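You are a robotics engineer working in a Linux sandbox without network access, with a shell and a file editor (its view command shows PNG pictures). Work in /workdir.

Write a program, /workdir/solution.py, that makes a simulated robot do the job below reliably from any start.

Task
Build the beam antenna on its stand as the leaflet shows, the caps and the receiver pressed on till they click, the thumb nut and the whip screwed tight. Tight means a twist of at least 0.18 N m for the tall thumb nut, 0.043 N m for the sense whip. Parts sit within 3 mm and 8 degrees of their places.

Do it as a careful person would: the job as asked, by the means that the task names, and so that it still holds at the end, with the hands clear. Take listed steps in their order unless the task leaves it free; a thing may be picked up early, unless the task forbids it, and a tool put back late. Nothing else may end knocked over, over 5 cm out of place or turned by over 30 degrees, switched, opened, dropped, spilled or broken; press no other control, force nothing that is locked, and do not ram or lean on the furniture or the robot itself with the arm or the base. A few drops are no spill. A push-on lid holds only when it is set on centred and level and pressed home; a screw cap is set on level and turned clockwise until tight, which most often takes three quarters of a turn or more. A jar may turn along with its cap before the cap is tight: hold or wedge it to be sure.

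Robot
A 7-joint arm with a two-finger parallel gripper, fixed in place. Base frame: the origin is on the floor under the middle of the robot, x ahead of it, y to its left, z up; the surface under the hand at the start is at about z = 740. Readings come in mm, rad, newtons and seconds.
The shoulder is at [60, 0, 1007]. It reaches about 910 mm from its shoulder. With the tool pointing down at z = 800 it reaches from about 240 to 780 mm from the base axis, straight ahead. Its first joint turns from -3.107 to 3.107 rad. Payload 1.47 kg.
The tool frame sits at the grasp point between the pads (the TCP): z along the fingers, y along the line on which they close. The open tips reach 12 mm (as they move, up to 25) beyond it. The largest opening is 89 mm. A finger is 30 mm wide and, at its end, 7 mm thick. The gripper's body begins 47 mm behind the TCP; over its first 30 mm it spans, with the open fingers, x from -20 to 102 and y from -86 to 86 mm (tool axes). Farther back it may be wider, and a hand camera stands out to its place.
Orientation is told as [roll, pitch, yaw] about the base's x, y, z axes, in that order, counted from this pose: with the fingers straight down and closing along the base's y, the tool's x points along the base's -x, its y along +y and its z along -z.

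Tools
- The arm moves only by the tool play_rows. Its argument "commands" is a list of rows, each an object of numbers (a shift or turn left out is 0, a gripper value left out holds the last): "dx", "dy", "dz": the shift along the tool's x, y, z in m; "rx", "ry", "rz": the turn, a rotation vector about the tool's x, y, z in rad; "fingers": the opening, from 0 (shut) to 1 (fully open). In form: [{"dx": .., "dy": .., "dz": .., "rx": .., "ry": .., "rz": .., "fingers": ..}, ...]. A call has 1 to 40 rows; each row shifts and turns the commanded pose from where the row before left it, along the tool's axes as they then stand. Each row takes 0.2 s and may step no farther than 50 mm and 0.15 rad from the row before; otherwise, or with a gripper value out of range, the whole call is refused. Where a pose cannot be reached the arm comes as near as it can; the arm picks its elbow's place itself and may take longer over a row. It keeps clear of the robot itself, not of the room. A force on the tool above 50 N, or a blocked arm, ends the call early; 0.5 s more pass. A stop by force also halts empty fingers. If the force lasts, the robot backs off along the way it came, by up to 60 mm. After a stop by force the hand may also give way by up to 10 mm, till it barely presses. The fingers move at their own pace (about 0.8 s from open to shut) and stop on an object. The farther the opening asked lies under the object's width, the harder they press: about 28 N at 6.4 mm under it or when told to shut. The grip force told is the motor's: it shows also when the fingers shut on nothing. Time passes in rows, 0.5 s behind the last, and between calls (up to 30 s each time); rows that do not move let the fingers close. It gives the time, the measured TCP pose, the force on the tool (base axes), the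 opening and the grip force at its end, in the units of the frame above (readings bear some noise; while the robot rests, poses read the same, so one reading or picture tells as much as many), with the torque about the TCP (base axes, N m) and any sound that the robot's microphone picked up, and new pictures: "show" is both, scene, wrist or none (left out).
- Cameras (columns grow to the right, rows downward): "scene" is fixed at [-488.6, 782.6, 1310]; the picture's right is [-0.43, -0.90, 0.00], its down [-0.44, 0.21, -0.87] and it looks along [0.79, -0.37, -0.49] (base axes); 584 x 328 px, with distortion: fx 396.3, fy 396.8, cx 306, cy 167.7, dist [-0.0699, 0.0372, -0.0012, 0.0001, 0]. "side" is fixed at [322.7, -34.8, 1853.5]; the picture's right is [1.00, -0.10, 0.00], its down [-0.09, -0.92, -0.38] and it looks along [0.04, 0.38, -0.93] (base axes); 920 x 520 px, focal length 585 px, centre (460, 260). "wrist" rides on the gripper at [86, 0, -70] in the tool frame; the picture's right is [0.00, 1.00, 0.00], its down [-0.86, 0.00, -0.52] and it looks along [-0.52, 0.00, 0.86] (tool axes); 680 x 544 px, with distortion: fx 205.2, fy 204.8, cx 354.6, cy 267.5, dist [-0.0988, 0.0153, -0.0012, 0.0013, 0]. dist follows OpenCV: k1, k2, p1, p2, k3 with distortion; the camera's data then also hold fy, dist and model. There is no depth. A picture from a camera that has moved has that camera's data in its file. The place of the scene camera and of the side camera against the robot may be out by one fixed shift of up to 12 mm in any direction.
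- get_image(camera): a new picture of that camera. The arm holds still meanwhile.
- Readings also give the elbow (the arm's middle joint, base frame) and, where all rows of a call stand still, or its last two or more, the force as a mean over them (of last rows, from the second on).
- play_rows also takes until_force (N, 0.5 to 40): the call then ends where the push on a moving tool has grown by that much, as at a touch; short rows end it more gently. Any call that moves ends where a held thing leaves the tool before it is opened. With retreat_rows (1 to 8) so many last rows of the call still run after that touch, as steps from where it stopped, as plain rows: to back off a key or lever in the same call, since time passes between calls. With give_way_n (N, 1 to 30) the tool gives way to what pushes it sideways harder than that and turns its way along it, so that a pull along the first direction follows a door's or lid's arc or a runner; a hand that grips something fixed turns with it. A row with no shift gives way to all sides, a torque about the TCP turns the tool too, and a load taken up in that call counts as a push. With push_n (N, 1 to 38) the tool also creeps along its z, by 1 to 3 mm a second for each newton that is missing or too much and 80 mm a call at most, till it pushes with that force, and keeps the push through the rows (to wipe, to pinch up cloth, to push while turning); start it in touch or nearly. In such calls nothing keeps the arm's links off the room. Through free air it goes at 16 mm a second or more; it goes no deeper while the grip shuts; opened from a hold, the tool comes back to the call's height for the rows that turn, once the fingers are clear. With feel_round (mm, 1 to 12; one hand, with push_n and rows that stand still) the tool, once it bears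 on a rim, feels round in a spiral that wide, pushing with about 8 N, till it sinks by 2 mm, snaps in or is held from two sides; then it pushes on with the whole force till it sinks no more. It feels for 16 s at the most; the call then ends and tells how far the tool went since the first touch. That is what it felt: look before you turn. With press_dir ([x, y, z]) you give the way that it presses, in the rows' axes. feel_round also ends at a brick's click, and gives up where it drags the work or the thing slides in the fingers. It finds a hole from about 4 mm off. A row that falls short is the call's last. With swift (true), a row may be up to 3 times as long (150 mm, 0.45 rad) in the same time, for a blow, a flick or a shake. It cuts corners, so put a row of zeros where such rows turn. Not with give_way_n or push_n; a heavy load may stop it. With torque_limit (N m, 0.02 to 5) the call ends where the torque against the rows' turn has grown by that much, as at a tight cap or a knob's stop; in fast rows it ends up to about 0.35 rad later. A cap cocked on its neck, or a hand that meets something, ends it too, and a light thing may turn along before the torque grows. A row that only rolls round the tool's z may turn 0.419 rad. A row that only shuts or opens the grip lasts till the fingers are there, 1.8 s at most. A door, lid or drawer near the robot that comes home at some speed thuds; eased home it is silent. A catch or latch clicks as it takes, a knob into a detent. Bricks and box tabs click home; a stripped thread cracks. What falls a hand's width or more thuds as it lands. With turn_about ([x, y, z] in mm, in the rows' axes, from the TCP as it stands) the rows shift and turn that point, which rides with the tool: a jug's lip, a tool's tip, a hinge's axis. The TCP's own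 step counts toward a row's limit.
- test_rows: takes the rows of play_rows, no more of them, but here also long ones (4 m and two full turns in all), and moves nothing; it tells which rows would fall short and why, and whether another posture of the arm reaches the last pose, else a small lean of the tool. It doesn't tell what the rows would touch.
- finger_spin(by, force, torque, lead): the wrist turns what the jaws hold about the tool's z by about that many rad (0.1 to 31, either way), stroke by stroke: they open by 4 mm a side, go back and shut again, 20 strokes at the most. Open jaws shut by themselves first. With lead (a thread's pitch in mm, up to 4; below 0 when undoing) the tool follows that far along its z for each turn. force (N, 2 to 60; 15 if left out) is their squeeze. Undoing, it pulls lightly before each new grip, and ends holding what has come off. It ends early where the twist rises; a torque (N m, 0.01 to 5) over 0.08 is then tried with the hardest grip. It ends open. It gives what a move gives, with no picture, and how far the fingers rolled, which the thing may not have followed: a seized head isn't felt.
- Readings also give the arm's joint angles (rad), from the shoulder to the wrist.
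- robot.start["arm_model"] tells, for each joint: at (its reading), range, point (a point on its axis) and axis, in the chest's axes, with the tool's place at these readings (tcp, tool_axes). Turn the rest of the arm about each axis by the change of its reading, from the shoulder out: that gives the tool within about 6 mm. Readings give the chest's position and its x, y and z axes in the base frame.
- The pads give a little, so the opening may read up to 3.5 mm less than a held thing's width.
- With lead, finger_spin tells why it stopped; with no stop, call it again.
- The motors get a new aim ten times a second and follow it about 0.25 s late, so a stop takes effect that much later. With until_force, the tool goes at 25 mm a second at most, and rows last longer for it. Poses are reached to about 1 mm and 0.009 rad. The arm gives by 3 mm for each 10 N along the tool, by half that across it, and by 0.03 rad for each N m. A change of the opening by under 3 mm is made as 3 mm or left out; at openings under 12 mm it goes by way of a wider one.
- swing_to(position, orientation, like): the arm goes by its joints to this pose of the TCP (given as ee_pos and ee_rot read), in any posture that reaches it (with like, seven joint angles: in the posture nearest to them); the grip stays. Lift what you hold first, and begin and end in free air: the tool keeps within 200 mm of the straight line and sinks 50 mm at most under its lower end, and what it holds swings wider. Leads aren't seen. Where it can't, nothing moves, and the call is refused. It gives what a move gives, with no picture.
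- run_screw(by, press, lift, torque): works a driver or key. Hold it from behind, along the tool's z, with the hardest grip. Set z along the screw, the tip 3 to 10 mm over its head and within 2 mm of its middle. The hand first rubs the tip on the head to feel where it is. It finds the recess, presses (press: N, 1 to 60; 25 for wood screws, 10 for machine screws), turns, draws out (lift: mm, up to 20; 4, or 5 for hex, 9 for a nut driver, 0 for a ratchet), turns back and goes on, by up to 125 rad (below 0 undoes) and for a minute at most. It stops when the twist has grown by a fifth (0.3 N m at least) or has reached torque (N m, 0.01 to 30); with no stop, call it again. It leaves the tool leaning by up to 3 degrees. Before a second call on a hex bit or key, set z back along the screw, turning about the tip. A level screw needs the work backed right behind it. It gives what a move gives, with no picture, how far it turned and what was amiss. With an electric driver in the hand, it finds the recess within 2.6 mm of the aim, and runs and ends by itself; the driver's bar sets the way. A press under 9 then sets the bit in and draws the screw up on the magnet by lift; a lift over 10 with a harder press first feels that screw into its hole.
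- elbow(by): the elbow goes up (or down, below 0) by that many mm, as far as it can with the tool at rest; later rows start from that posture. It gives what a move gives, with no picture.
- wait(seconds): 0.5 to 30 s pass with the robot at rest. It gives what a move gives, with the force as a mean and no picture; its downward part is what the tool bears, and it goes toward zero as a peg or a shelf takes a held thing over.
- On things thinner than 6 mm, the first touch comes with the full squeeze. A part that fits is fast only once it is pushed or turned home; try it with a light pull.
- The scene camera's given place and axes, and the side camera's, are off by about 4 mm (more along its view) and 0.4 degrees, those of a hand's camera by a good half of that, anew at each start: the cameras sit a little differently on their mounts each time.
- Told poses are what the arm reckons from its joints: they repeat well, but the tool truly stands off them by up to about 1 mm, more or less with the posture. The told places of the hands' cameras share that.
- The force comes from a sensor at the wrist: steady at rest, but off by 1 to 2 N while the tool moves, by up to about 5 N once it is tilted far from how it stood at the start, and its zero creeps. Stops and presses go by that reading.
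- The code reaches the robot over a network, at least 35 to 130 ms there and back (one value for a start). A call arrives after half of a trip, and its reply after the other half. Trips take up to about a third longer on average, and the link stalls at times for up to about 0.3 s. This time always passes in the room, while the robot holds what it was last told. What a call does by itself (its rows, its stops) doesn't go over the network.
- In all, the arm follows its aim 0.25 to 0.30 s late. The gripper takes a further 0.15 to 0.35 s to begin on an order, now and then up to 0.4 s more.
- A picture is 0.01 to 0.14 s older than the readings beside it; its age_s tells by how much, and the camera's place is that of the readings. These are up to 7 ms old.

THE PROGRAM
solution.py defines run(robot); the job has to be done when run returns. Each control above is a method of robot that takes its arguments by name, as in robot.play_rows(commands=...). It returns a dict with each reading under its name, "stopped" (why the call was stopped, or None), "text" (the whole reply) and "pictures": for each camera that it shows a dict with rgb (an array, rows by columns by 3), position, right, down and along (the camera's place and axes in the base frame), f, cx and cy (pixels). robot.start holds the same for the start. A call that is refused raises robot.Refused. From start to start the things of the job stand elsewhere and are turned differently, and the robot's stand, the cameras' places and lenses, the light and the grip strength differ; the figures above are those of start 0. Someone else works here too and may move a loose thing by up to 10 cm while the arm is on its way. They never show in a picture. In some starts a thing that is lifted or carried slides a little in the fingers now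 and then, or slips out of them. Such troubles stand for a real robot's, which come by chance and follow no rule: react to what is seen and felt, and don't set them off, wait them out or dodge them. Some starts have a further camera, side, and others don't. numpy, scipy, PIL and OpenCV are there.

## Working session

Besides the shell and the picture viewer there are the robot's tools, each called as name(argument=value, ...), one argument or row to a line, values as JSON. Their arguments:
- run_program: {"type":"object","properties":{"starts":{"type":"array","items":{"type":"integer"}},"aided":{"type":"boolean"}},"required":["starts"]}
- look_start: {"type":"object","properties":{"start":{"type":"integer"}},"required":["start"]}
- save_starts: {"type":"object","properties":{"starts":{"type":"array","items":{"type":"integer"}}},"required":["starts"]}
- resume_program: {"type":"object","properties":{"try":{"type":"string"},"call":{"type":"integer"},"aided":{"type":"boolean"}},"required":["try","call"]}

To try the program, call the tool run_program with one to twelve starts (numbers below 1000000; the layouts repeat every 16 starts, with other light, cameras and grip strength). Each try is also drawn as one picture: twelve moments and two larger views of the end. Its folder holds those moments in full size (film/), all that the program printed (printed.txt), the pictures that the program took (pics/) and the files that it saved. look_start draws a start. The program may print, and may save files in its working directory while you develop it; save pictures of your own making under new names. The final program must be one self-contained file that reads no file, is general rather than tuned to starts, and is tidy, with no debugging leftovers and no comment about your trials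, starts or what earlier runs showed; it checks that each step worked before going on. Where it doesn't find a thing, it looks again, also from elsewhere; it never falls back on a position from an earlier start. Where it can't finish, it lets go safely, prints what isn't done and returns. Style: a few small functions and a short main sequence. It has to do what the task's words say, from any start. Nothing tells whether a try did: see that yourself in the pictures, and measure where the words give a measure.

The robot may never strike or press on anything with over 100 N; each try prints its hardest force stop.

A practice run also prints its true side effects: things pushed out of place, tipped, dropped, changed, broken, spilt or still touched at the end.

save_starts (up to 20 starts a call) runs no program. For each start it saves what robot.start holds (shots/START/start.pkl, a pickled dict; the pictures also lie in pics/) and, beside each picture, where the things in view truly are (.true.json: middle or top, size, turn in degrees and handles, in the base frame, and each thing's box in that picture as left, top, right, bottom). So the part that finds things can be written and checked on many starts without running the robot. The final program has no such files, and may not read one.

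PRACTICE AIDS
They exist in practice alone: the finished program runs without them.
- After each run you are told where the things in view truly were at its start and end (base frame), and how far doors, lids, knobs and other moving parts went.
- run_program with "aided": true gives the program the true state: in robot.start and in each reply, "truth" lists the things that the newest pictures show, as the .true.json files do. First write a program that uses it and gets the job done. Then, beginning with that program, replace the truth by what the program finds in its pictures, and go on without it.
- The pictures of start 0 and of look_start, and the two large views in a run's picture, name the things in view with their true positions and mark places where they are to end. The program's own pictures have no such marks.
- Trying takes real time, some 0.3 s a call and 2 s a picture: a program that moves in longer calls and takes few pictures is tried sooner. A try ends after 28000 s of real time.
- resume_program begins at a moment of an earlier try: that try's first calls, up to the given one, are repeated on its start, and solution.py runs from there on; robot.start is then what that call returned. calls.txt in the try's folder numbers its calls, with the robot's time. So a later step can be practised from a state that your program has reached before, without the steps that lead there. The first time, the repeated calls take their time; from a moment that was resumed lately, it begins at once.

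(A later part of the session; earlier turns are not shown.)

```bash
cd /workdir; cat src/4_arm* src/5_plan*
```

```text
# ---------------------------------------------------------------- moving

CARRY = TABLE + 135                         # how high the hand and its load travel
DOWN = turn(X, 180)                         # fingers down, camera ahead


@lru_cache
def hand_points(opening):
    boxes = hand_boxes(opening)
    return np.vstack([cloud(boxes[:6], 5), cloud(boxes[6:], 12)])


def lifted(T, points):
    """The pose raised so that the points it carries clear the carrying height."""
    return shift(z=max(0, CARRY - apply(T, points)[:, 2].min())) @ T


class Relief:
    """How high the things stand over each 2 mm cell of the table."""

    def __init__(self, things):
        self.cells = grid((350, 100), 800, 2, TABLE)
        self.heights = {0: np.float32(self.cells[..., 2])}
        for thing in things:
            corners = apply(thing.T, thing.corners)
            v, u = self.index(corners)
            window = np.s_[v.min():v.max() + 1, u.min():u.max() + 1]
            self.heights[0][window] = np.maximum(self.heights[0][window], from_above([thing], self.cells[window])[0])

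    def index(self, points):
        u, v = np.clip(((points - self.cells[0, 0])[:, :2] / 2).round().astype(int), 0, len(self.cells) - 1).T
        return v, u

    def clearance(self, points, margin):
        """How high the lowest of the points is over all that lies within the margin around it."""
        if margin not in self.heights:
            self.heights[margin] = cv2.dilate(self.heights[0], np.ones((margin + 1, margin + 1), np.uint8))
        return (points[:, 2] - self.heights[margin][self.index(points)]).min()

    def top(self, points, margin):
        """How high over the table anything stands within the margin around the points."""
        return -self.clearance(points * [1, 1, 0] + TABLE * Z, margin)


class Linkage:
    """The arm's joints: where they put the tool, and how they reach a pose."""
    UPPER, FORE, CRANK, TOOL = 297.67, 351.16, 76, 246.8      # link lengths
    UPPER_BEND, ELBOW_BEND = 0.1773, 0.3998                   # angles built into the links
    LEG = (1.1,) * 6 + (2.3,)                                 # how far each joint may turn in one swing

    def __init__(self, start):
        model, chest = start['arm_model'], pose(start['chest position'], np.transpose(start['chest axes']))
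        self.at, (self.low, self.high) = np.array(model['at']), np.transpose(model['range'])
        self.pivots, self.axes = apply(chest, model['point']), model['axis'] @ chest[:3, :3].T
        self.tool = chest @ pose(model['tcp'], np.transpose(model['tool_axes']))

    def place(self, q):
        """The tool's pose and points along the forearm and wrist, for the given joint angles."""
        T, pivots = np.eye(4), []
        for pivot, axis, angle in zip(self.pivots, self.axes, np.degrees(q - self.at)):
            pivots.append(apply(T, pivot))
            T = T @ pose(pivot) @ turn(axis, angle) @ pose(-pivot)
        return T @ self.tool, np.vstack([np.linspace(pivots[3], pivots[4], 6), pivots[6]])

    def solve(self, T, q7):
        """Joint angles, elbow up, for each roll of the tool; they hold where the returned misfit is zero."""
        R, crank = T[:3, :3], np.outer(np.cos(q7), T[:3, 0]) - np.outer(np.sin(q7), T[:3, 1])
        wrist, hinge = T[:3, 3] - self.TOOL * R[:, 2] - self.CRANK * crank - self.pivots[0], np.cross(crank, R[:, 2])
        cosine = ((wrist ** 2).sum(1) - self.UPPER ** 2 - self.FORE ** 2) / (2 * self.UPPER * self.FORE)
        q1, bend = np.arctan2(wrist[:, 1], wrist[:, 0]), np.arccos(np.clip(cosine, -1, 1))
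        q2 = (np.arctan2(norm(wrist[:, :2], axis=1), wrist[:, 2]) - self.UPPER_BEND
              - np.arctan2(self.FORE * np.sin(bend), self.UPPER + self.FORE * np.cos(bend)))
        q4 = bend + self.ELBOW_BEND
        fore = np.c_[np.sin(q2 + q4) * np.cos(q1), np.sin(q2 + q4) * np.sin(q1), np.cos(q2 + q4)]
        side = np.c_[-np.sin(q1), np.cos(q1), 0 * q1]
        q5 = np.arctan2((np.cross(side, hinge) * fore).sum(1), (side * hinge).sum(1))
        q6 = np.arctan2((np.cross(fore, R[:, 2]) * hinge).sum(1), fore @ R[:, 2])
        return np.c_[q1, q2, 0 * q1, q4, q5, q6, q7], (hinge * fore).sum(1)

    def postures(self, T, spare):
        """The joint angles that reach a pose; with spare, only those that keep well off the limits."""
        rolls, room = np.linspace(-3, 3, 61), 0.04 + 0.08 * spare
        misfit = self.solve(T, rolls)[1]
        i = np.nonzero(misfit[:-1] * misfit[1:] <= 0)[0]
        q = self.solve(T, rolls[i] + 0.1 * misfit[i] / (misfit[i] - misfit[i + 1] + 1e-12))[0]
        return q[((q > self.low + room) & (q < self.high - room)).all(1) & (q[:, 3] > self.ELBOW_BEND + 2 * room)]

    def clearance(self, q, relief, points):
        """How far the arm and the points that ride on its tool stay over the things."""
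        T, forearm = self.place(q)
        return min(relief.clearance(apply(T, points), 20), relief.clearance(forearm, 50) - 55)

    def posture(self, T, relief, points, spare=True):
        """The strain and angles of the easiest posture from which the tool can come straight down to a pose."""
        options = [(0.06 * top[6] ** 2 + 0.1 * top[4] ** 2 + max(-top[5], 0) + 0.15 / (q[3] - self.ELBOW_BEND) ** 2, top)
                   for q in self.postures(T, spare) if relief.clearance(self.place(q)[1], 50) > 72 + 16 * spare
                   for top in self.postures(lifted(T, points), spare)
                   if abs(top - q).max() < 1.1 - 0.3 * spare and self.clearance(top, relief, points) > 10 + 10 * spare]
        return min(options, key=lambda option: option[0], default=(np.inf, None))

    def route(self, start, end, relief, points):
        """Postures to pass through, with the shoulder raised on the way as far as it takes to clear all things."""
        for lifts in sorted(product((0, 0.25, 0.5), repeat=2), key=sum):
            stops, passed = [start, start - lifts[0] * np.eye(7)[1], end - lifts[1] * np.eye(7)[1], end], []
            for a, b in zip(stops, stops[1:]):
                passed += list(np.linspace(a, b, int(np.ceil((abs(b - a) / self.LEG).max() - 1e-3)) + 1)[1:])
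            if all(self.clearance(q, relief, points) > 5 for a, b in zip(stops, stops[1:]) for q in np.linspace(a, b, 16)[1:]):
                return passed[:-1] + [end]
        raise Setback('there is no clear way for the arm')


class Arm:
    """The robot, with the pose it was last sent to (aim) and the pose it reads (T)."""

    def __init__(self, robot):
        self.robot, self.linkage, self.camera = robot, Linkage(robot.start), Camera()
        self.reply, self.T = robot.start, tool_pose(robot.start)
        self.aim = self.T

    def call(self, control, **arguments):
        try:
            self.reply = getattr(self.robot, control)(**arguments)
        except self.robot.Refused as refusal:
            raise Refusal(str(refusal))
        self.T = tool_pose(self.reply)
        stop = self.reply['stopped']
        if stop and 'asked' not in stop:
            self.aim = self.T
            raise Setback(stop)

    def told(self, words):
        return words in self.reply['text']

    def follow(self, poses, **options):
        steps = [np.r_[(inv(A) @ B)[:3, 3] / 1000, twist(A, B)] for A, B in zip([self.aim, *poses], poses)]
        rows = [dict(zip(('dx', 'dy', 'dz', 'rx', 'ry', 'rz'), step.tolist())) for step in steps]
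        self.call('play_rows', commands=rows, **options)

    def move(self, T, step=30, touch=None):
        """Goes straight to a pose, or till it feels the force of touch; tells whether it felt that."""
        way, spin = T[:3, 3] - self.aim[:3, 3], twist(self.aim, T)
        n = int(np.clip(np.ceil(max(norm(way) / step, norm(spin) / 0.1)), 1, 40))
        poses = [pose(way * i / n) @ self.aim @ pose(axes=Rotation.from_rotvec(spin * i / n).as_matrix()) for i in range(1, n + 1)]
        self.follow(poses, **({'until_force': touch} if touch else {}))
        felt = bool(self.reply['stopped'])
        self.aim = pose(way * ((self.T - T)[:3, 3] @ way) / (way @ way)) @ T if felt else T
        return felt

    def feel(self, T, step, touch):
        """Goes to a pose by touch, trying on once if it is stopped well short; tells how far short it stays."""
        if self.move(T, step, touch) and apart(self.aim, T) > 5:
            self.move(T, 2, touch)
        return apart(self.aim, T)

    def swing(self, T, posture):
        """Goes to a pose by the joints; where the robot finds no way by itself, it is led along by rows."""
        angles = Rotation.from_matrix(T[:3, :3] * [-1, 1, -1]).as_euler('xyz')
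        try:
            self.call('swing_to', position=T[:3, 3].tolist(), orientation=angles.tolist(), like=posture.tolist())
        except Refusal:
            self.follow([self.linkage.place(q)[0] for q in np.linspace(self.reply['joint angles'], posture, 40)[1:]] + [T])
        self.aim = T

    def rise(self, points):
        if apart(lifted(self.aim, points), self.aim) > 1:
            self.move(lifted(self.aim, points))

    def travel(self, T, relief, points):
        """Goes up to the carrying height, and along at that height till it is over a pose."""
        self.rise(points)
        end = self.linkage.posture(T, relief, points, spare=False)[1]
        if end is None:
            raise Setback('a place is out of reach')
        for q in self.linkage.route(np.array(self.reply['joint angles']), end, relief, points):
            self.swing(lifted(T, points) if q is end else self.linkage.place(q)[0], q)

    def open(self, width):
        self.call('play_rows', commands=[{'fingers': min(width / 89, 1)}])

    def holds(self, width):
        return -3.5 < self.reply['opening'] - width < 2.5 and self.reply['finger_force'] > 8

    def look(self):
        self.call('play_rows', commands=[{}], show='wrist')
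        return View(self.camera, self.reply)

# ---------------------------------------------------------------- planning

SLACK = 14                                  # how much wider than a part the fingers open to take it
PADS = np.array(list(product((0, 4, -4, 8, -8, 11.5, -11.5), (0,), (8, 6.5, 5, 3))))    # the fingertips from a hold


@dataclass
class Plan:
    grip: np.ndarray        # the tool's pose in the part's frame
    width: float
    target: np.ndarray      # where the part is to go
    gap: float = 0          # how high over the target the fingers have to let go of it


def pad_places(start, end, width, mounting, squat):
    """Shifts of the pads over a hold that keep the hand off the table at both ends: cost, shift and gap, best first."""
    shifts = PADS - fingertip(width) * Z
    room, spare = ((hand_points(width + 3) @ T[2, :3]).min() + T[2, 3] - TABLE + shifts @ T[2, :3] for T in (start, end))
    cost, gap = (PADS[:, 0] / 10) ** 2 + ((8 - PADS[:, 2]) / 6) ** 2, np.maximum(1 - spare, 0)
    fitting = (room > 1) & (cost < 0.65 if mounting else gap <= 14 * squat)
    cost += 0.4 * np.maximum(2.9 - room, 0) + 2 * (gap > 0) + gap / 6
    return [(cost[i], shifts[i], gap[i]) for i in np.argsort(cost, kind='stable') if fitting[i]]


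def grips(arm, part, targets, mounting):
    """Ways to hold a part that suit the targets, handiest first: awkwardness, grip, width, pad places and targets."""
    kind, found, squat = part.kind, [], apply(targets[0], part.corners)[:, 2].max() < TABLE + 27
    holds = [(0, *hold) for hold in kind.holds] + [(1.5, *hold) for hold in kind.corner_holds if not mounting]
    for (weakness, point, axis, width), sign in product(holds, (1, -1)):
        across = sign * part.T[:3, :3] @ axis
        if abs(across[2]) < (0.25 if weakness else 0.12):
            ahead = np.cross(Z, across) / norm(across[:2])
            level = inv(part.T) @ pose(apply(part.T, point), np.c_[ahead, across, np.cross(ahead, across)])
            ends = np.array(targets) @ turn(Z, -bearing(axis) * kind.round)
            for pitch in np.arange(-75, 76, 7.5):
                grip = level @ turn(Y, pitch)
                tilt = np.degrees(np.arccos(np.clip(-ends[0, 2] @ grip[:, 2], -1, 1)))
                if tilt < 4 + (kind.lean if mounting else max(62, abs(pitch))):
                    cost = weakness + (pitch / 45) ** 2 + (tilt / 45) ** 2 + 0.2 * norm(twist(arm.T, part.T @ grip))
                    places = pad_places(part.T @ grip, ends[0] @ grip, width, mounting, squat)
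                    found += [(cost, grip, width, places, ends)] if places else []
    return sorted(found, key=lambda way: way[0] + way[3][0][0])


def best_pads(part, grip, width, places, target, relief):
    """The best of the pad places at which the hand touches nothing at either end: its cost and plan."""
    best, points = (np.inf, None), np.vstack([hand_points(width + SLACK), hand_points(width + 3)])
    for cost, slide, gap in places:
        if cost < best[0]:
            plan = Plan(grip @ pose(slide), width, target, gap)
            hand, there = apply(part.T @ plan.grip, points), shift(z=gap) @ target @ plan.grip
            if (relief.clearance(hand, 2) > 1 and relief.clearance(apply(there, hand_points(width + 8)), 0) > 0.5
                    and not part.touches(hand, 0.8)):
                best = min(best, (cost + 0.6 * (relief.clearance(hand, 6) < 1), plan), key=lambda entry: entry[0])
    return best


def in_reach(arm, part, plan, relief):
    load = np.vstack([hand_points(plan.width + SLACK), part.body(inv(plan.grip))])
    return all(arm.linkage.posture(T @ plan.grip, relief, load, spare=0.4)[1] is not None for T in (part.T, plan.target))


def plan_move(arm, part, targets, relief, mounting=False):
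    """The best way to take a part and bring it to one of the targets, which differ only in their heading."""
    known, least, best = {}, np.inf, None

    def strain(T, width):
        key = tuple(np.round(T[:3] * [20, 20, 20, 0.1]).flat)
        if key not in known:
            known[key] = arm.linkage.posture(T @ shift(z=5 - fingertip(width)), relief, hand_points(width + SLACK))[0]
        return known[key]

    for cost, grip, width, places, ends in grips(arm, part, targets, mounting):
        if cost + places[0][0] + 0.1 < least and (cost := cost + strain(part.T @ grip, width)) + places[0][0] < least:
            strains = [strain(end @ grip, width) for end in ends]
            for i in np.argsort(strains)[:3]:
                if cost + strains[i] + places[0][0] < least:
                    extra, plan = best_pads(part, grip, width, places, ends[i], relief)
                    if cost + strains[i] + extra < least and in_reach(arm, part, plan, relief):
                        least, best = cost + strains[i] + extra, plan
    return best


def headings(place, rest=np.eye(4), step=30):
    return [place @ turn(Z, a) @ rest for a in range(0, 360, step)]


def seatings(kind, seat):
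    """The poses in which a part may sit on its seat."""
    return headings(seat, step=30 if kind.round else 180 if kind in ELEMENTS else 360)


def free_spots(part, table, taken):
    """Roomy places among the given points of the table, best first."""
    cells, (v, u) = taken.cells[..., :2], taken.index(table)
    inside = cv2.fillConvexPoly(np.zeros(cells.shape[:2], np.uint8), cv2.convexHull(np.int32(np.c_[u, v])), 1)
    room = 2 * cv2.distanceTransform(np.uint8(taken.heights[0] == TABLE), cv2.DIST_L2, 3)
    worth = 200 + np.minimum(room, 75) - ((norm(cells, axis=2) - 500) / 40) ** 2 - norm(cells - part.T[:2, 3], axis=2) / 40
    worth *= cv2.erode(inside, np.ones((9, 9))) * (room > 32)
    for _ in range(16):
        v, u = np.unravel_index(worth.argmax(), worth.shape)
        if worth[v, u] > 0:
            yield pose(taken.cells[v, u])
        cv2.circle(worth, (int(u), int(v)), 25, 0, -1)


def plan_staging(arm, part, relief, table, taken, rest, suits):
    """Poses on one free spot, resting in the given way, that suit what comes next and that the part can be put in."""
    for spot in free_spots(part, table, taken):
        poses = [T for T in headings(spot, rest) if taken.top(part.body(T), 20) == 0]
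        if poses and plan_move(arm, part, poses, relief):
            if part.kind.round and rest[2, 2] == 1:
                poses = poses if suits(poses[0]) else []
            else:
                poses = [T for T in poses if suits(T)]
            if poses and plan_move(arm, part, poses, relief):
                return poses
    return None


def covered(part, T, relief):
    """Whether something would hang over a part."""
    body = part.body(T)
    return relief.top(body, 12) > body[:, 2].min() - TABLE + 48


def plan_drawing_out(arm, part, others):
    """A hold that the hand can slide into from the side, and the place in the open to which it slides back."""
    relief, bare = Relief(others), Relief([])
    if relief.top(part.body(part.T), 30) == 0:
        return None
    for _, grip, width, places, _ in grips(arm, part, [part.T], False):
        plan = best_pads(part, grip, width, places, part.T, bare)[1]
        for sign in (1, -1) if plan else ():
            hand = apply(part.T @ plan.grip, hand_points(width + SLACK))
            load = np.vstack([hand, part.body(shift(z=3) @ part.T)])
            for way in np.outer(sign * np.arange(0, 240, 10), np.cross(Z, (part.T @ grip)[:3, 1])):
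                if part.touches(hand + way, 0.8) or any(other.touches(load + way, 2) for other in others):
                    break
                plan.target = pose(way) @ part.T
                if relief.clearance(load + way, 32) > 0 and in_reach(arm, part, plan, relief):
                    return plan
    return None


def plan_squeeze(arm, antenna, others):
    """A nearly level pose with one finger over the receiver and one under the boom, and the pose to come in from."""
    around, relief, hand = Relief(others), Relief([antenna, *others]), hand_points(72)
    for yaw, dip in product((10, 18, 25), (12, 16, 20)):
        T = antenna.T @ shift(SOCKET + 13, 0, 77) @ turn(Z, -yaw) @ turn(X, -90 - dip) @ turn(Z, 180) @ shift(z=-fingertip(56))
        before = T @ shift(z=-50)
        if (min(around.clearance(apply(T, hand), 6), relief.clearance(apply(before, hand), 6)) > 3
                and np.isfinite(arm.linkage.posture(before, relief, hand)[0])):
            return T, before
    raise Setback('there is no room to press the receiver on')
```

```bash
cd /workdir; cat dev/dbg.py; cat /tmp/pl.sh /tmp/all.sh; cat dev/summ.py
```

```text
# ---- development hooks
import pickle as _pk, time as _tm, sys as _sys, base64 as _b64, traceback as _tb
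np.set_printoptions(precision=2,suppress=True,linewidth=200)
_S=dict(calls=0,job=None,looks=[],depth=0,t=0,marks=[],quiet=0); _log=open('log.txt','w'); RESUME=None; STOP_AFTER=None
KINDS={x.name:x for x in [ROBOT,STAND,BOOM,HOLDER,LEAFLET,*ELEMENTS,RECEIVER,CAP,NUT,WHIP]}
def _l(*a): print(f"{_S['calls']:4d} {_S['t']:6.1f}",'  '*_S['depth'],*a,file=_log,flush=True)
def _p(T): return f"[{T[0,3]:.1f} {T[1,3]:.1f} {T[2,3]:.1f}] y{bearing(T[:,0]):.1f} t{np.degrees(np.arccos(np.clip(T[2,2],-1,1))):.1f}"
def _state(j): return dict(things=[(t.kind.name,t.T.copy()) for t in j.things],left=len(j.steps),antenna=j.antenna is not None,offset=j.arm.camera.offset.copy(),table=j.arm.camera.table,aim=j.arm.aim,rounds=j.rounds,surface=None if j.table is None else j.table[ConvexHull(j.table[:,:2]).vertices],held=j.things.index(j.held) if j.held in j.things else None,grip=j.plan.grip if j.plan else None)
_call=Arm.call
def _c(self,control,**a):
    _S['calls']+=1; before=self.reply
    try: _call(self,control,**a)
    finally:
        r=self.reply; _S['t']=r.get('time_s',0)
        ex=[x for x in r['text'].split('\n') if x.startswith(('stopped','heard','fingers rolled','strokes','fell','row')) or 'short' in x] if r is not before else ['REFUSED']
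        what=control[:5]+(f" n{len(a['commands'])}" if 'commands' in a else '')+(f" F{a['until_force']}" if 'until_force' in a else '')+(' look' if 'show' in a else '')+(f" o{a['commands'][0]['fingers']*89:.0f}" if 'commands' in a and 'fingers' in a['commands'][0] else '')
        _l('.',what,_p(self.T@DOWN),'F',np.array(r['force']),'o',r['opening'],r['finger_force'],*( [np.array(r['joint angles'])] if control=='swing_to' else []),*[e[:70] for e in ex])
Arm.call=_c
_look=Arm.look
def _k(self):
    v=_look(self); r=dict(self.reply); r['pictures']={'wrist':{k:x for k,x in r['pictures']['wrist'].items() if k!='rgb'}}
    v.index=len(_S['looks']); _S['looks'].append(dict(reply=r,call=_S['calls'],state=_state(_S['job']),fits=[],by=_sys._getframe(1).f_code.co_name)); _l('look',v.index); return v
Arm.look=_k
_fit=fit
def fit(thing,views,others,*a,**k):
    T=thing.T.copy(); r=_fit(thing,views,others,*a,**k); by=_sys._getframe(1).f_code.co_name
    if by not in ('search','candidates','<listcomp>','<lambda>'):
        d=(thing.T-T)[:3,3]; tr=''
        for t in _S['job'].arm.reply.get('truth',[]) if len(views)==1 else []:
            c=apply(thing.T,(thing.corners.min(0)+thing.corners.max(0))/2)
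            if thing.kind.name.split()[0] in t['name'] and norm((c-t['centre'])[:2])<25 and thing.kind is not STAND: tr=f"TRUTH err {c-t['centre']} yaw {t['yaw']} tilt {t.get('tilt')}"
        _l('fit',by,thing.kind.name,f'{r:.2f}',_p(thing.T),'moved',d,f'turned {np.degrees(norm(twist(T,thing.T))):.1f}',tr)
        if len(views)==1: _S['looks'][views[0].index]['fits'].append((thing.kind.name,T,thing.T.copy(),r))
    return r
_cands=Map.candidates
def _cd(self,kind,ways,count):
    out=list(_cands(self,kind,ways,count))
    _l('cands',kind.name,*[f'{r:.2f}:{_p(t.T)}' for r,t in sorted(out,key=lambda e:-e[0])[:count]]); return out
Map.candidates=_cd
def _wrap(name):
    f=globals()[name]
    def g(job,*a,**k):
        _S['job']=job; t=_tm.process_time()
        _l(name.upper(),*[x.kind.name+_p(x.T) for x in a if isinstance(x,Thing)],*([job.steps[0][0].name] if name=='mount_next' else []))
        if name in ('mount_next','lay_out'):
            _S['marks'].append((name,_S['calls'],_state(job)))
            if name=='mount_next' and STOP_AFTER is not None and 16-len(job.steps)>=STOP_AFTER: raise KeyboardInterrupt
        _S['depth']+=1
        try:
            r=f(job,*a,**k)
            if name=='grasp': _l('plan width',job.plan.width,'grip',_p(job.plan.grip@DOWN),'target',_p(job.plan.target))
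            if name=='survey': _l('offset',job.arm.camera.offset*[1,1,1,100,100,100],'missing',[x.name for x in job.missing()]); [_l(x.kind.name,_p(x.T)) for x in job.things]
            return r
        except Setback as e:
            if not hasattr(e,'seen'): e.seen=1; _l('SETBACK',e); e.args=(f"[call {_S['calls']} {name} step {16-len(job.steps)}] {e}"[:160],)
            raise
        finally: _S['depth']-=1
    globals()[name]=g
for _n in 'look_round look_closely review study study_stand survey locate grasp carry release draw_out restage make_ready lay_out insert press screw squeeze inspect mount_next let_go'.split(): _wrap(_n)
_init=Job.__init__
def _i(self,robot):
    _S['job']=self
    if RESUME:
        st=_pk.loads(_b64.b64decode(RESUME)); robot.start.update(st['start']); _S['calls']=st['calls']
    _init(self,robot); _S['start']={k:robot.start[k] for k in ('arm_model','chest position','chest axes')}
    if RESUME:
        self.things=[Thing(KINDS[n],T) for n,T in st['things']]; self.steps=list(STEPS[16-st['left']:]); self.rounds=st['rounds']; self.table=st['surface']
        self.antenna=[t for t in self.things if t.kind is STAND][0]; self.antenna.add([s.moved(seat) for k,seat in STEPS[:16-st['left']] for s in k.solids])
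        self.arm.camera.offset,self.arm.camera.table,self.arm.aim=st['offset'],st['table'],st['aim']
        for n in ('survey',)+(('lay_out',) if st['name']!='lay_out' else ()):
            def once(job,n=n,f=globals()[n]): globals()[n]=f
            globals()[n]=once
Job.__init__=_i
_run=run
def run(robot):
    t=_tm.time()
    try: _run(robot)
    except KeyboardInterrupt: pass
    except Exception: print(_tb.format_exc()[-900:]); _l(_tb.format_exc())
    finally:
        _pk.dump(dict(looks=_S['looks'],marks=_S['marks'],start=_S['start'],end=_state(_S['job'])),open('dbg.pkl','wb'))
        print(f"calls {_S['calls']} looks {len(_S['looks'])} sim {_S['t']:.0f}s real {_tm.time()-t:.0f}s cpu {_tm.process_time():.0f}s")
_search=search
def search(thing,views,others):
    T=thing.T.copy(); r=_search(thing,views,others)
    if r>0.2 or _sys._getframe(1).f_code.co_name=='locate':
        _l('search',thing.kind.name,f'{r:.2f}',_p(thing.T),'moved',(thing.T-T)[:3,3],*[f"TRUTH err {thing.middle()-t['centre']} yaw {t['yaw']}" for t in _S['job'].arm.reply.get('truth',[]) if thing.kind.name.split()[0] in t['name'] and norm((thing.middle()-t['centre'])[:2])<15])
        if len(views)==1: _S['looks'][views[0].index]['fits'].append((thing.kind.name,T,thing.T.copy(),r))
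    return r
cd /workdir; (timeout 560 python3 dev/t_plan.py 0 2 4 6 8 10 12 14 > /tmp/a.txt 2>&1 & timeout 560 python3 dev/t_plan.py 1 3 5 7 9 11 13 15 > /tmp/b.txt 2>&1; wait); sort -n /tmp/a.txt /tmp/b.txt
python3 - <<'P'
import cv2,numpy as np
ims=[cv2.imread(f'/tmp/p{s}.png') for s in range(16)]
cv2.imwrite('/tmp/v.png',np.vstack([np.hstack(ims[i:i+4]) for i in range(0,16,4)]))
P
cd /workdir; (python3 dev/t_find.py 0 2 4 6 8 10 12 14 > /tmp/a.txt &  python3 dev/t_find.py 1 3 5 7 9 11 13 15 > /tmp/b.txt; wait); sort -n /tmp/a.txt /tmp/b.txt
# one-line evidence per run: snaps, torque stops, insert tries, min ratings, setbacks
import sys,glob,re
for d in sorted([x for a in sys.argv[1:] for x in glob.glob(f'/workdir/runs/{a}*')],key=lambda d:(d.split('/')[-1][:3],int(d.split('start')[-1]))):
    L=open(d+'/log.txt').read().split('\n'); ph=None; step=None; snaps=[]; tries={}; tq=0; r={}; mf=0; rest=0; sq=[]
    for l in L:
        w=l.split()
        if len(w)<3: continue
        if w[2].isupper() and w[2]!='SETBACK':
            if w[2]=='MOUNT_NEXT': step=' '.join(w[3:4])+'@'+w[0]
            if w[2] in('INSERT','PRESS','SCREW','SQUEEZE','RELEASE','INSPECT','GRASP','LET_GO'): ph=w[2]
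            if w[2]=='PRESS': snaps.append('-')
            if w[2]=='RESTAGE': rest+=1
        if w[2]=='.':
            m=re.search(r'F \[\s*(\S+)\s+(\S+)\s+(\S+)\s*\]',l)
            if ph=='PRESS' and 'snap' in l: snaps[-1]=f'{float(m[3]):.0f}'
            elif ph=='SQUEEZE' and ' o0 ' in l: sq.append(('snap' if 'snap' in l else 'nosnap')+l.split(' o ')[1].split()[0])
            elif 'snap' in l: sq.append('snap in '+ph)
            if ph=='INSERT' and ' F4 ' in l: tries[step]=tries.get(step,0)+1
            if 'twist at the wrist' in l: tq+=1
            if 'thud' in l: sq.append('thud@'+w[0])
            if 'REFUSED' in l: sq.append('refused@'+w[0])
        m=re.search(r'fit (\w+) ([a-z ]+) (-?\d\.\d\d) ',l)
        if m and m[1] in('carry','insert','inspect'):
            k=m[1][:4]+('A' if m[2]=='stand' else ''); r[k]=min(r.get(k,(9,)),(float(m[3]),m[2].split()[0]+'@'+w[0]))
    print(d.split('/')[-1],'restaged',rest,'snapN',','.join(snaps),sq,'tq',tq,'retries',{k:v for k,v in tries.items() if v>1},' '.join(f'{k}:{v[0]:.2f}({v[1]})' for k,v in r.items()))
```

```bash
cd /workdir; cat src/1_shapes* src/2_kit*
```

```text
"""Builds the beam antenna on its stand.

Things are found by fitting their shapes to pictures of the wrist camera. Each part is picked up, turned over on
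the table if need be, lined up over its seat, lowered by touch and then pressed or screwed home.
Lengths are in mm, forces in N, and poses are 4 x 4 matrices in the base frame.
"""
from collections import Counter
from dataclasses import dataclass
from functools import lru_cache
from itertools import product

import cv2
import numpy as np
from numpy.linalg import inv, norm
from scipy.spatial import ConvexHull
from scipy.spatial.transform import Rotation

TABLE = 740.0
X, Y, Z = np.eye(3)


class Setback(Exception):
    """A step did not work out, and may be tried again."""


class Refusal(Setback):
    """The robot would not make a move."""


# ---------------------------------------------------------------- poses and solids

def pose(position=(0, 0, 0), axes=np.eye(3)):
    T = np.eye(4)
    T[:3, :3], T[:3, 3] = axes, position
    return T


def shift(x=0.0, y=0.0, z=0.0):
    return pose((x, y, z))


def turn(axis, degrees):
    return pose(axes=Rotation.from_rotvec(np.radians(degrees) * axis).as_matrix())


def tool_pose(reply):
    return pose(reply['ee_pos'], Rotation.from_euler('xyz', reply['ee_rot']).as_matrix() * [-1, 1, -1])


def apply(T, points):
    return np.asarray(points, float) @ T[:3, :3].T + T[:3, 3]


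def twist(A, B):
    """The rotation vector that turns pose A into pose B, in A's axes."""
    return Rotation.from_matrix(A[:3, :3].T @ B[:3, :3]).as_rotvec()


def apart(A, B):
    return norm(A[:3, 3] - B[:3, 3])


def bearing(v):
    return np.degrees(np.arctan2(v[1], v[0]))


def box(x, y, z):
    """Corners of a box; each side is a range or a half length."""
    return np.array(list(product(*[s if np.ndim(s) else (-s, s) for s in (x, y, z)])), float)


def lathe(*profile, sides=20):
    """Corners of a round body about z with the given (radius, height) outline."""
    a = np.arange(sides) * 2 * np.pi / sides
    return np.vstack([np.c_[r * np.cos(a), r * np.sin(a), np.full(sides, z)] for r, z in profile])


def cloud(bodies, spacing):
    """A lattice of points that fills the bounding box of each body."""
    return np.vstack([list(product(*[np.linspace(a, b, int((b - a) / spacing) + 2) for a, b in zip(c.min(0), c.max(0))]))
                      for c in bodies])


class Solid:
    """A convex body. Its colour is given as a multiple of the table's."""

    def __init__(self, corners, colour):
        hull = ConvexHull(corners)
        self.corners, self.colour = corners, np.ones(3) * colour
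        self.planes = np.unique(hull.equations.round(5), axis=0)
        self.centre = (corners.min(0) + corners.max(0)) / 2
        self.radius = norm(corners - self.centre, axis=1).max()
        normals = hull.equations[:, :3]
        edges = [(np.delete(hull.simplices[f], k), (f, g)) for f, beside in enumerate(hull.neighbors)
                 for k, g in enumerate(beside) if f < g and normals[f] @ normals[g] < 0.9999]
        self.edges, self.faces = corners[[e for e, _ in edges]], normals[[f for _, f in edges]]

    def moved(self, T):
        return Solid(apply(T, self.corners), self.colour)


def cast(things, origins, rays):
    """The distance along each ray to the first of the things or to the table, and the colour seen there."""
    origins = np.broadcast_to(origins, rays.shape)
    depth, colour = (origins[:, 2] - TABLE + 3) / np.maximum(-rays[:, 2], 1e-3), np.ones(rays.shape)

    def passing(o, d, centre, radius):
        v = centre - o
        return np.nonzero(np.einsum('ij,ij->i', v, v) - np.einsum('ij,ij->i', v, d) ** 2 < radius ** 2)[0]

    for thing in things:
        near = passing(origins, rays, thing.T[:3, 3], thing.radius)
        o, d = apply(inv(thing.T), origins[near]), rays[near] @ thing.T[:3, :3]
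        for solid in thing.solids if len(near) else ():
            i = passing(o, d, solid.centre, solid.radius)
            if len(i):
                slope = d[i] @ solid.planes[:, :3].T + 1e-9
                t = -(o[i] @ solid.planes[:, :3].T + solid.planes[:, 3]) / slope
                entry = np.where(slope < 0, t, 0)
                face, entry = entry.argmax(1), entry.max(1)
                hit = (entry < np.where(slope > 0, t, np.inf).min(1)) & (entry < depth[near[i]])
                light = 0.42 + 0.58 * np.clip(solid.planes[face[hit], :3] @ thing.T[2, :3], -0.3, 1)
                depth[near[i[hit]]], colour[near[i[hit]]] = entry[hit], np.outer(light, solid.colour)
    return depth, colour


def grid(centre, half, step, height):
    """A level square grid of points."""
    a = np.arange(-(half // step), half // step + 1) * step
    return np.dstack([*np.meshgrid(centre[0] + a, centre[1] + a), np.full((len(a), len(a)), height)])


def from_above(things, cells):
    """The height and colour of the things over each cell of a grid."""
    origins = (cells * [1, 1, 0]).reshape(-1, 3) + (TABLE + 500) * Z
    depth, colour = cast(things, origins, np.broadcast_to(-Z, origins.shape))
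    return np.float32(np.maximum(TABLE + 500 - depth, TABLE).reshape(cells.shape[:2])), colour.reshape(cells.shape)


# ---------------------------------------------------------------- the kit

@dataclass(eq=False)
class Kind:
    name: str
    solids: list
    rests: tuple = (np.eye(4),)     # the ways it is laid on the table, upright first
    falls: tuple = ()               # further ways in which it may lie after a fall
    holds: tuple = ()               # (point, closing axis, width) for the fingers
    corner_holds: tuple = ()        # weaker holds, good enough for moving it on the table
    round: bool = False             # the same all round its z
    turns: int = 2                  # how many headings look alike from afar
    twin: np.ndarray = None         # a pose in which it has the same outline, but other marks
    slides: tuple = (0,)            # how far along its length it may lie off its look from afar
    lean: float = 0                 # how far from plumb the hand may be when it mounts it, in degrees
    entry: float = 0                # how high over its seat it first meets what it goes on
    bears: float = 0                # how high over its seat it comes to bear once it has found its way in
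    astray: float = 5               # from what height on it cannot have found its way in


class Thing:
    def __init__(self, kind, T):
        self.kind, self.T, self.solids, self.radius = kind, T, [], 0
        self.add(kind.solids)

    def add(self, solids):
        self.solids = self.solids + solids
        self.corners = np.vstack([solid.corners for solid in self.solids])
        self.radius = norm(self.corners, axis=1).max()

    def middle(self):
        return apply(self.T, (self.corners.min(0) + self.corners.max(0)) / 2)

    def body(self, T):
        """Points that would fill the thing at a pose."""
        return apply(T, cloud([solid.corners for solid in self.solids], 8))

    def touches(self, points, margin):
        local = apply(inv(self.T), points)
        local = local[((local > self.corners.min(0) - margin) & (local < self.corners.max(0) + margin)).all(1)]
        return any(((local @ s.planes[:, :3].T + s.planes[:, 3]).max(1) < margin).any() for s in self.solids)

    def overlaps(self, other):
        return self.touches(apply(other.T, [solid.centre for solid in other.solids]), 2)


DARK, STEEL, UNKNOWN = 0.36, 1.6, np.nan
POSTS = (-150, -97, -44, 44, 110, 176)
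SOCKET, STUD = -204, -9


def lying(height, degrees, axis=X):
    return shift(z=height) @ turn(axis, degrees)


def all_round(height, width):
    return [((0, 0, height), turn(Z, a)[:3, 0], width) for a in range(0, 180, 15)]


def bore(radius, colour):
    return Solid(lathe((radius, -0.1), (radius, 1), sides=12), colour)


def element(name, length, colour):
    def rod(a, b):
        return apply(lying(7, 90), lathe((3.3, a), (3.3, b), sides=12))

    end = length / 2
    solids = [Solid(box(11, 13, (0, 14)), colour), Solid(box(5.2, 3.7, (-0.1, 14.1)), 0.2 * np.array(colour)),
              Solid(rod(8 - end, end - 8), colour)] + [Solid(rod(s * (end - 8), s * end), STEEL) for s in (1, -1)]
    return Kind(f'{name} element', solids, falls=(lying(11, 90, Y),), holds=[((0, 0, 8), X, 22)],
                corner_holds=[hold for s in (1, -1) for hold in (((8 * s, 0, 11), Y, 26), ((0, 45 * s, 7), X, 6.4))],
                turns=1, entry=22)


def stand_solids():
    wall = np.array([(x, y, z) for x in (-28, 28) for y, z in ((8.4, 50), (13.5, 50), (13.5, 61), (11, 61), (8.4, 58.5))])
    return [Solid(lathe((70, 0), (70, 13), (68, 15), sides=48), 0.48), Solid(lathe((15.8, 15), (15.8, 22)), 0.9),
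            Solid(lathe((11, 22), (11, 44)), 0.9), Solid(box(28, 13.5, (44, 50)), 0.28),
            Solid(wall, 0.5), Solid(wall * [1, -1, 1], 0.5), Solid(lathe((3.1, 61), (3.1, 73.5), (2, 75)), STEEL)]


def boom_solids():
    post = [Solid(box(4.9, 3.4, (16, 29.5)), DARK), Solid(lathe((2.4, 29.5), (2.4, 37), (1.4, 38), sides=12), DARK)]
    return [Solid(box((-228.5, 196.5), 8, (0, 16)), 1.6), Solid(box((-232, -228.5), 8, (0, 16)), DARK),
            Solid(box((196.5, 200), 8, (0, 16)), DARK), Solid(lathe((3.3, 15), (3.3, 16.1)), DARK),
            Solid(box(18, 8, (16, 26)) + SOCKET * X, 0.45), Solid(box(13.5, 2, (25, 26.1)) + SOCKET * X, 0.16),
            *[solid.moved(shift(x)) for x in POSTS for solid in post]]


def receiver_solids():
    case = np.vstack([lathe((4, 0), (4, 28), sides=12) + corner for corner in box(18, 12, (0,))])
    blades = [Solid(box(x, 1.7, (-6, 0)), DARK) for x in ((-13, -6.6), (-3.1, 12.7))]
    stud = [Solid(lathe((5, 28), (5, 30.5), sides=6), (1.5, 1.3, 0.6)), Solid(lathe((3, 30.5), (3, 34.5), (2, 36)), STEEL)]
    marks = [Solid(box((6.2, 15.8), 7.2, (27, 28.8)), (1.6, 0.9, 0.5)), Solid(box(16, (-16.2, -15), (10, 22)), (0.5, 0.64, 0.6))]
    return [Solid(case, (0.51, 1.06, 1.04)), *blades, *marks, *[solid.moved(shift(STUD)) for solid in stud]]


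STAND = Kind('stand', stand_solids(), turns=4)
HOLDER = Kind('holder', [Solid(box(62, 32, (0, 4)), 0.6), Solid(box((3, 47), 19, (4, 16)), 0.6),
                         Solid(box((11, 39), 2, (15, 16.1)), 0.16), Solid(lathe((3, 4), (3, 12)) - 40 * X, STEEL)])
LEAFLET = Kind('leaflet', [Solid(apply(lying(4, -30), box(210, (0, 2), (0, 297))), 2.1)],
               (np.eye(4), turn(Z, 180)), turns=1)
ROBOT = Kind('robot', [Solid(lathe((90, 0), (90, 220)), UNKNOWN)])
BOOM = Kind('boom', boom_solids(), falls=(lying(8, 90), lying(8, -90)), holds=[((-50, 0, 8), Y, 16)],
            corner_holds=[((-44, y, 28.5), X, 9.8) for y in (2.5, -2.5)], slides=range(-48, 49, 16), entry=25)
NUT = Kind('thumb nut', [Solid(lathe((7.1, 0), (7.1, 24.2)), DARK), Solid(lathe((12.7, 24.2), (12.7, 35)), DARK), bore(3.3, 0.1)],
           rests=(np.eye(4), lying(7.3, 78)), falls=(lying(35, 180),), holds=all_round(30, 25),
           corner_holds=[*all_round(7, 14.2), ((0, 0, 17.5), Z, 35)], round=True, entry=9, bears=6, astray=7.8)
ELEMENTS = [element('blue', 176, (0.55, 0.78, 1.3)), element('red', 164, (1.42, 0.64, 0.6)),
            element('orange', 154, (1.58, 0.89, 0.45)), element('yellow', 148, (1.63, 1.38, 0.56)),
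            element('green', 142, (0.55, 1.04, 0.66)), element('purple', 136, (1.01, 0.66, 1.19))]
CAP = Kind('cap', [Solid(lathe((8, 0), (8, 15)), 1.65), bore(2.9, 0.45)], rests=(np.eye(4), lying(8, 90)), holds=all_round(9, 16),
           corner_holds=[*all_round(3, 16), *all_round(12, 16), ((0, 0, 7.5), Z, 15)], round=True, twin=lying(15, 180), turns=4,
           entry=8, bears=1.3)
RECEIVER = Kind('receiver', receiver_solids(),
                rests=(lying(16, 90), lying(16, -90), lying(22, 90, Y), lying(22, -90, Y)),
                falls=(lying(6.2, 23), lying(6.2, -23)), holds=[((0, 0, 14), X, 44), ((0, 0, 14), Y, 32)],
                corner_holds=[(corner, Z, 29) for corner in box(17, 11, (14,))], twin=turn(Z, 180), turns=4, lean=45, entry=6, bears=1.8, astray=4.6)
WHIP = Kind('whip', [Solid(lathe((7.3, 0), (7.2, 24), (5.2, 30)), DARK), Solid(lathe((5.2, 30), (4.9, 55), (3, 58)), DARK)],
            rests=(np.eye(4), lying(8.5, 93)), holds=all_round(42, 10.3), corner_holds=all_round(12, 14.5),
            round=True, entry=6, bears=3, astray=4.8)

STEPS = [(BOOM, shift(z=50)), (NUT, shift(z=66)),
         *[(kind, shift(x, z=66)) for kind, x in zip(ELEMENTS, POSTS)], *[(CAP, shift(x, z=80)) for x in POSTS],
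         (RECEIVER, shift(SOCKET, z=76)), (WHIP, shift(SOCKET + STUD, z=106))]
ELBOW_ROOM = Kind('room for the hand beside the socket', [Solid(box((-300, -165), (-330, 0), (0, 60)), UNKNOWN)])


def fingertip(opening):
    """How far the fingertips reach beyond the tool frame."""
    return np.sqrt(55 ** 2 - (opening / 2 - 9) ** 2) - 30


def hand_boxes(opening):
    """The pad, plate and rib of both fingers, then the rest of the hand, in the tool frame."""
    tip, y = fingertip(opening), opening / 2
    side = [box(13.7, (y, y + 2), (tip - 38, tip - 0.2)), box(15.3, (y + 2, y + 7.8), (tip - 38, tip)),
            box(10, (y + 2, y + 12.6), (tip - 38, tip - 11.7)), box(19, (y, y + 22), (tip - 50, tip - 36))]
    return [*[b * [1, s, 1] for b in side for s in (1, -1)], box(19, y + 34, (-47, tip - 50)),
            box(20, 59 + 0.3 * opening, (-95, -47)), box((-20, 102), 45, (-100, -47)), box(40, 40, (-250, -80))]
```

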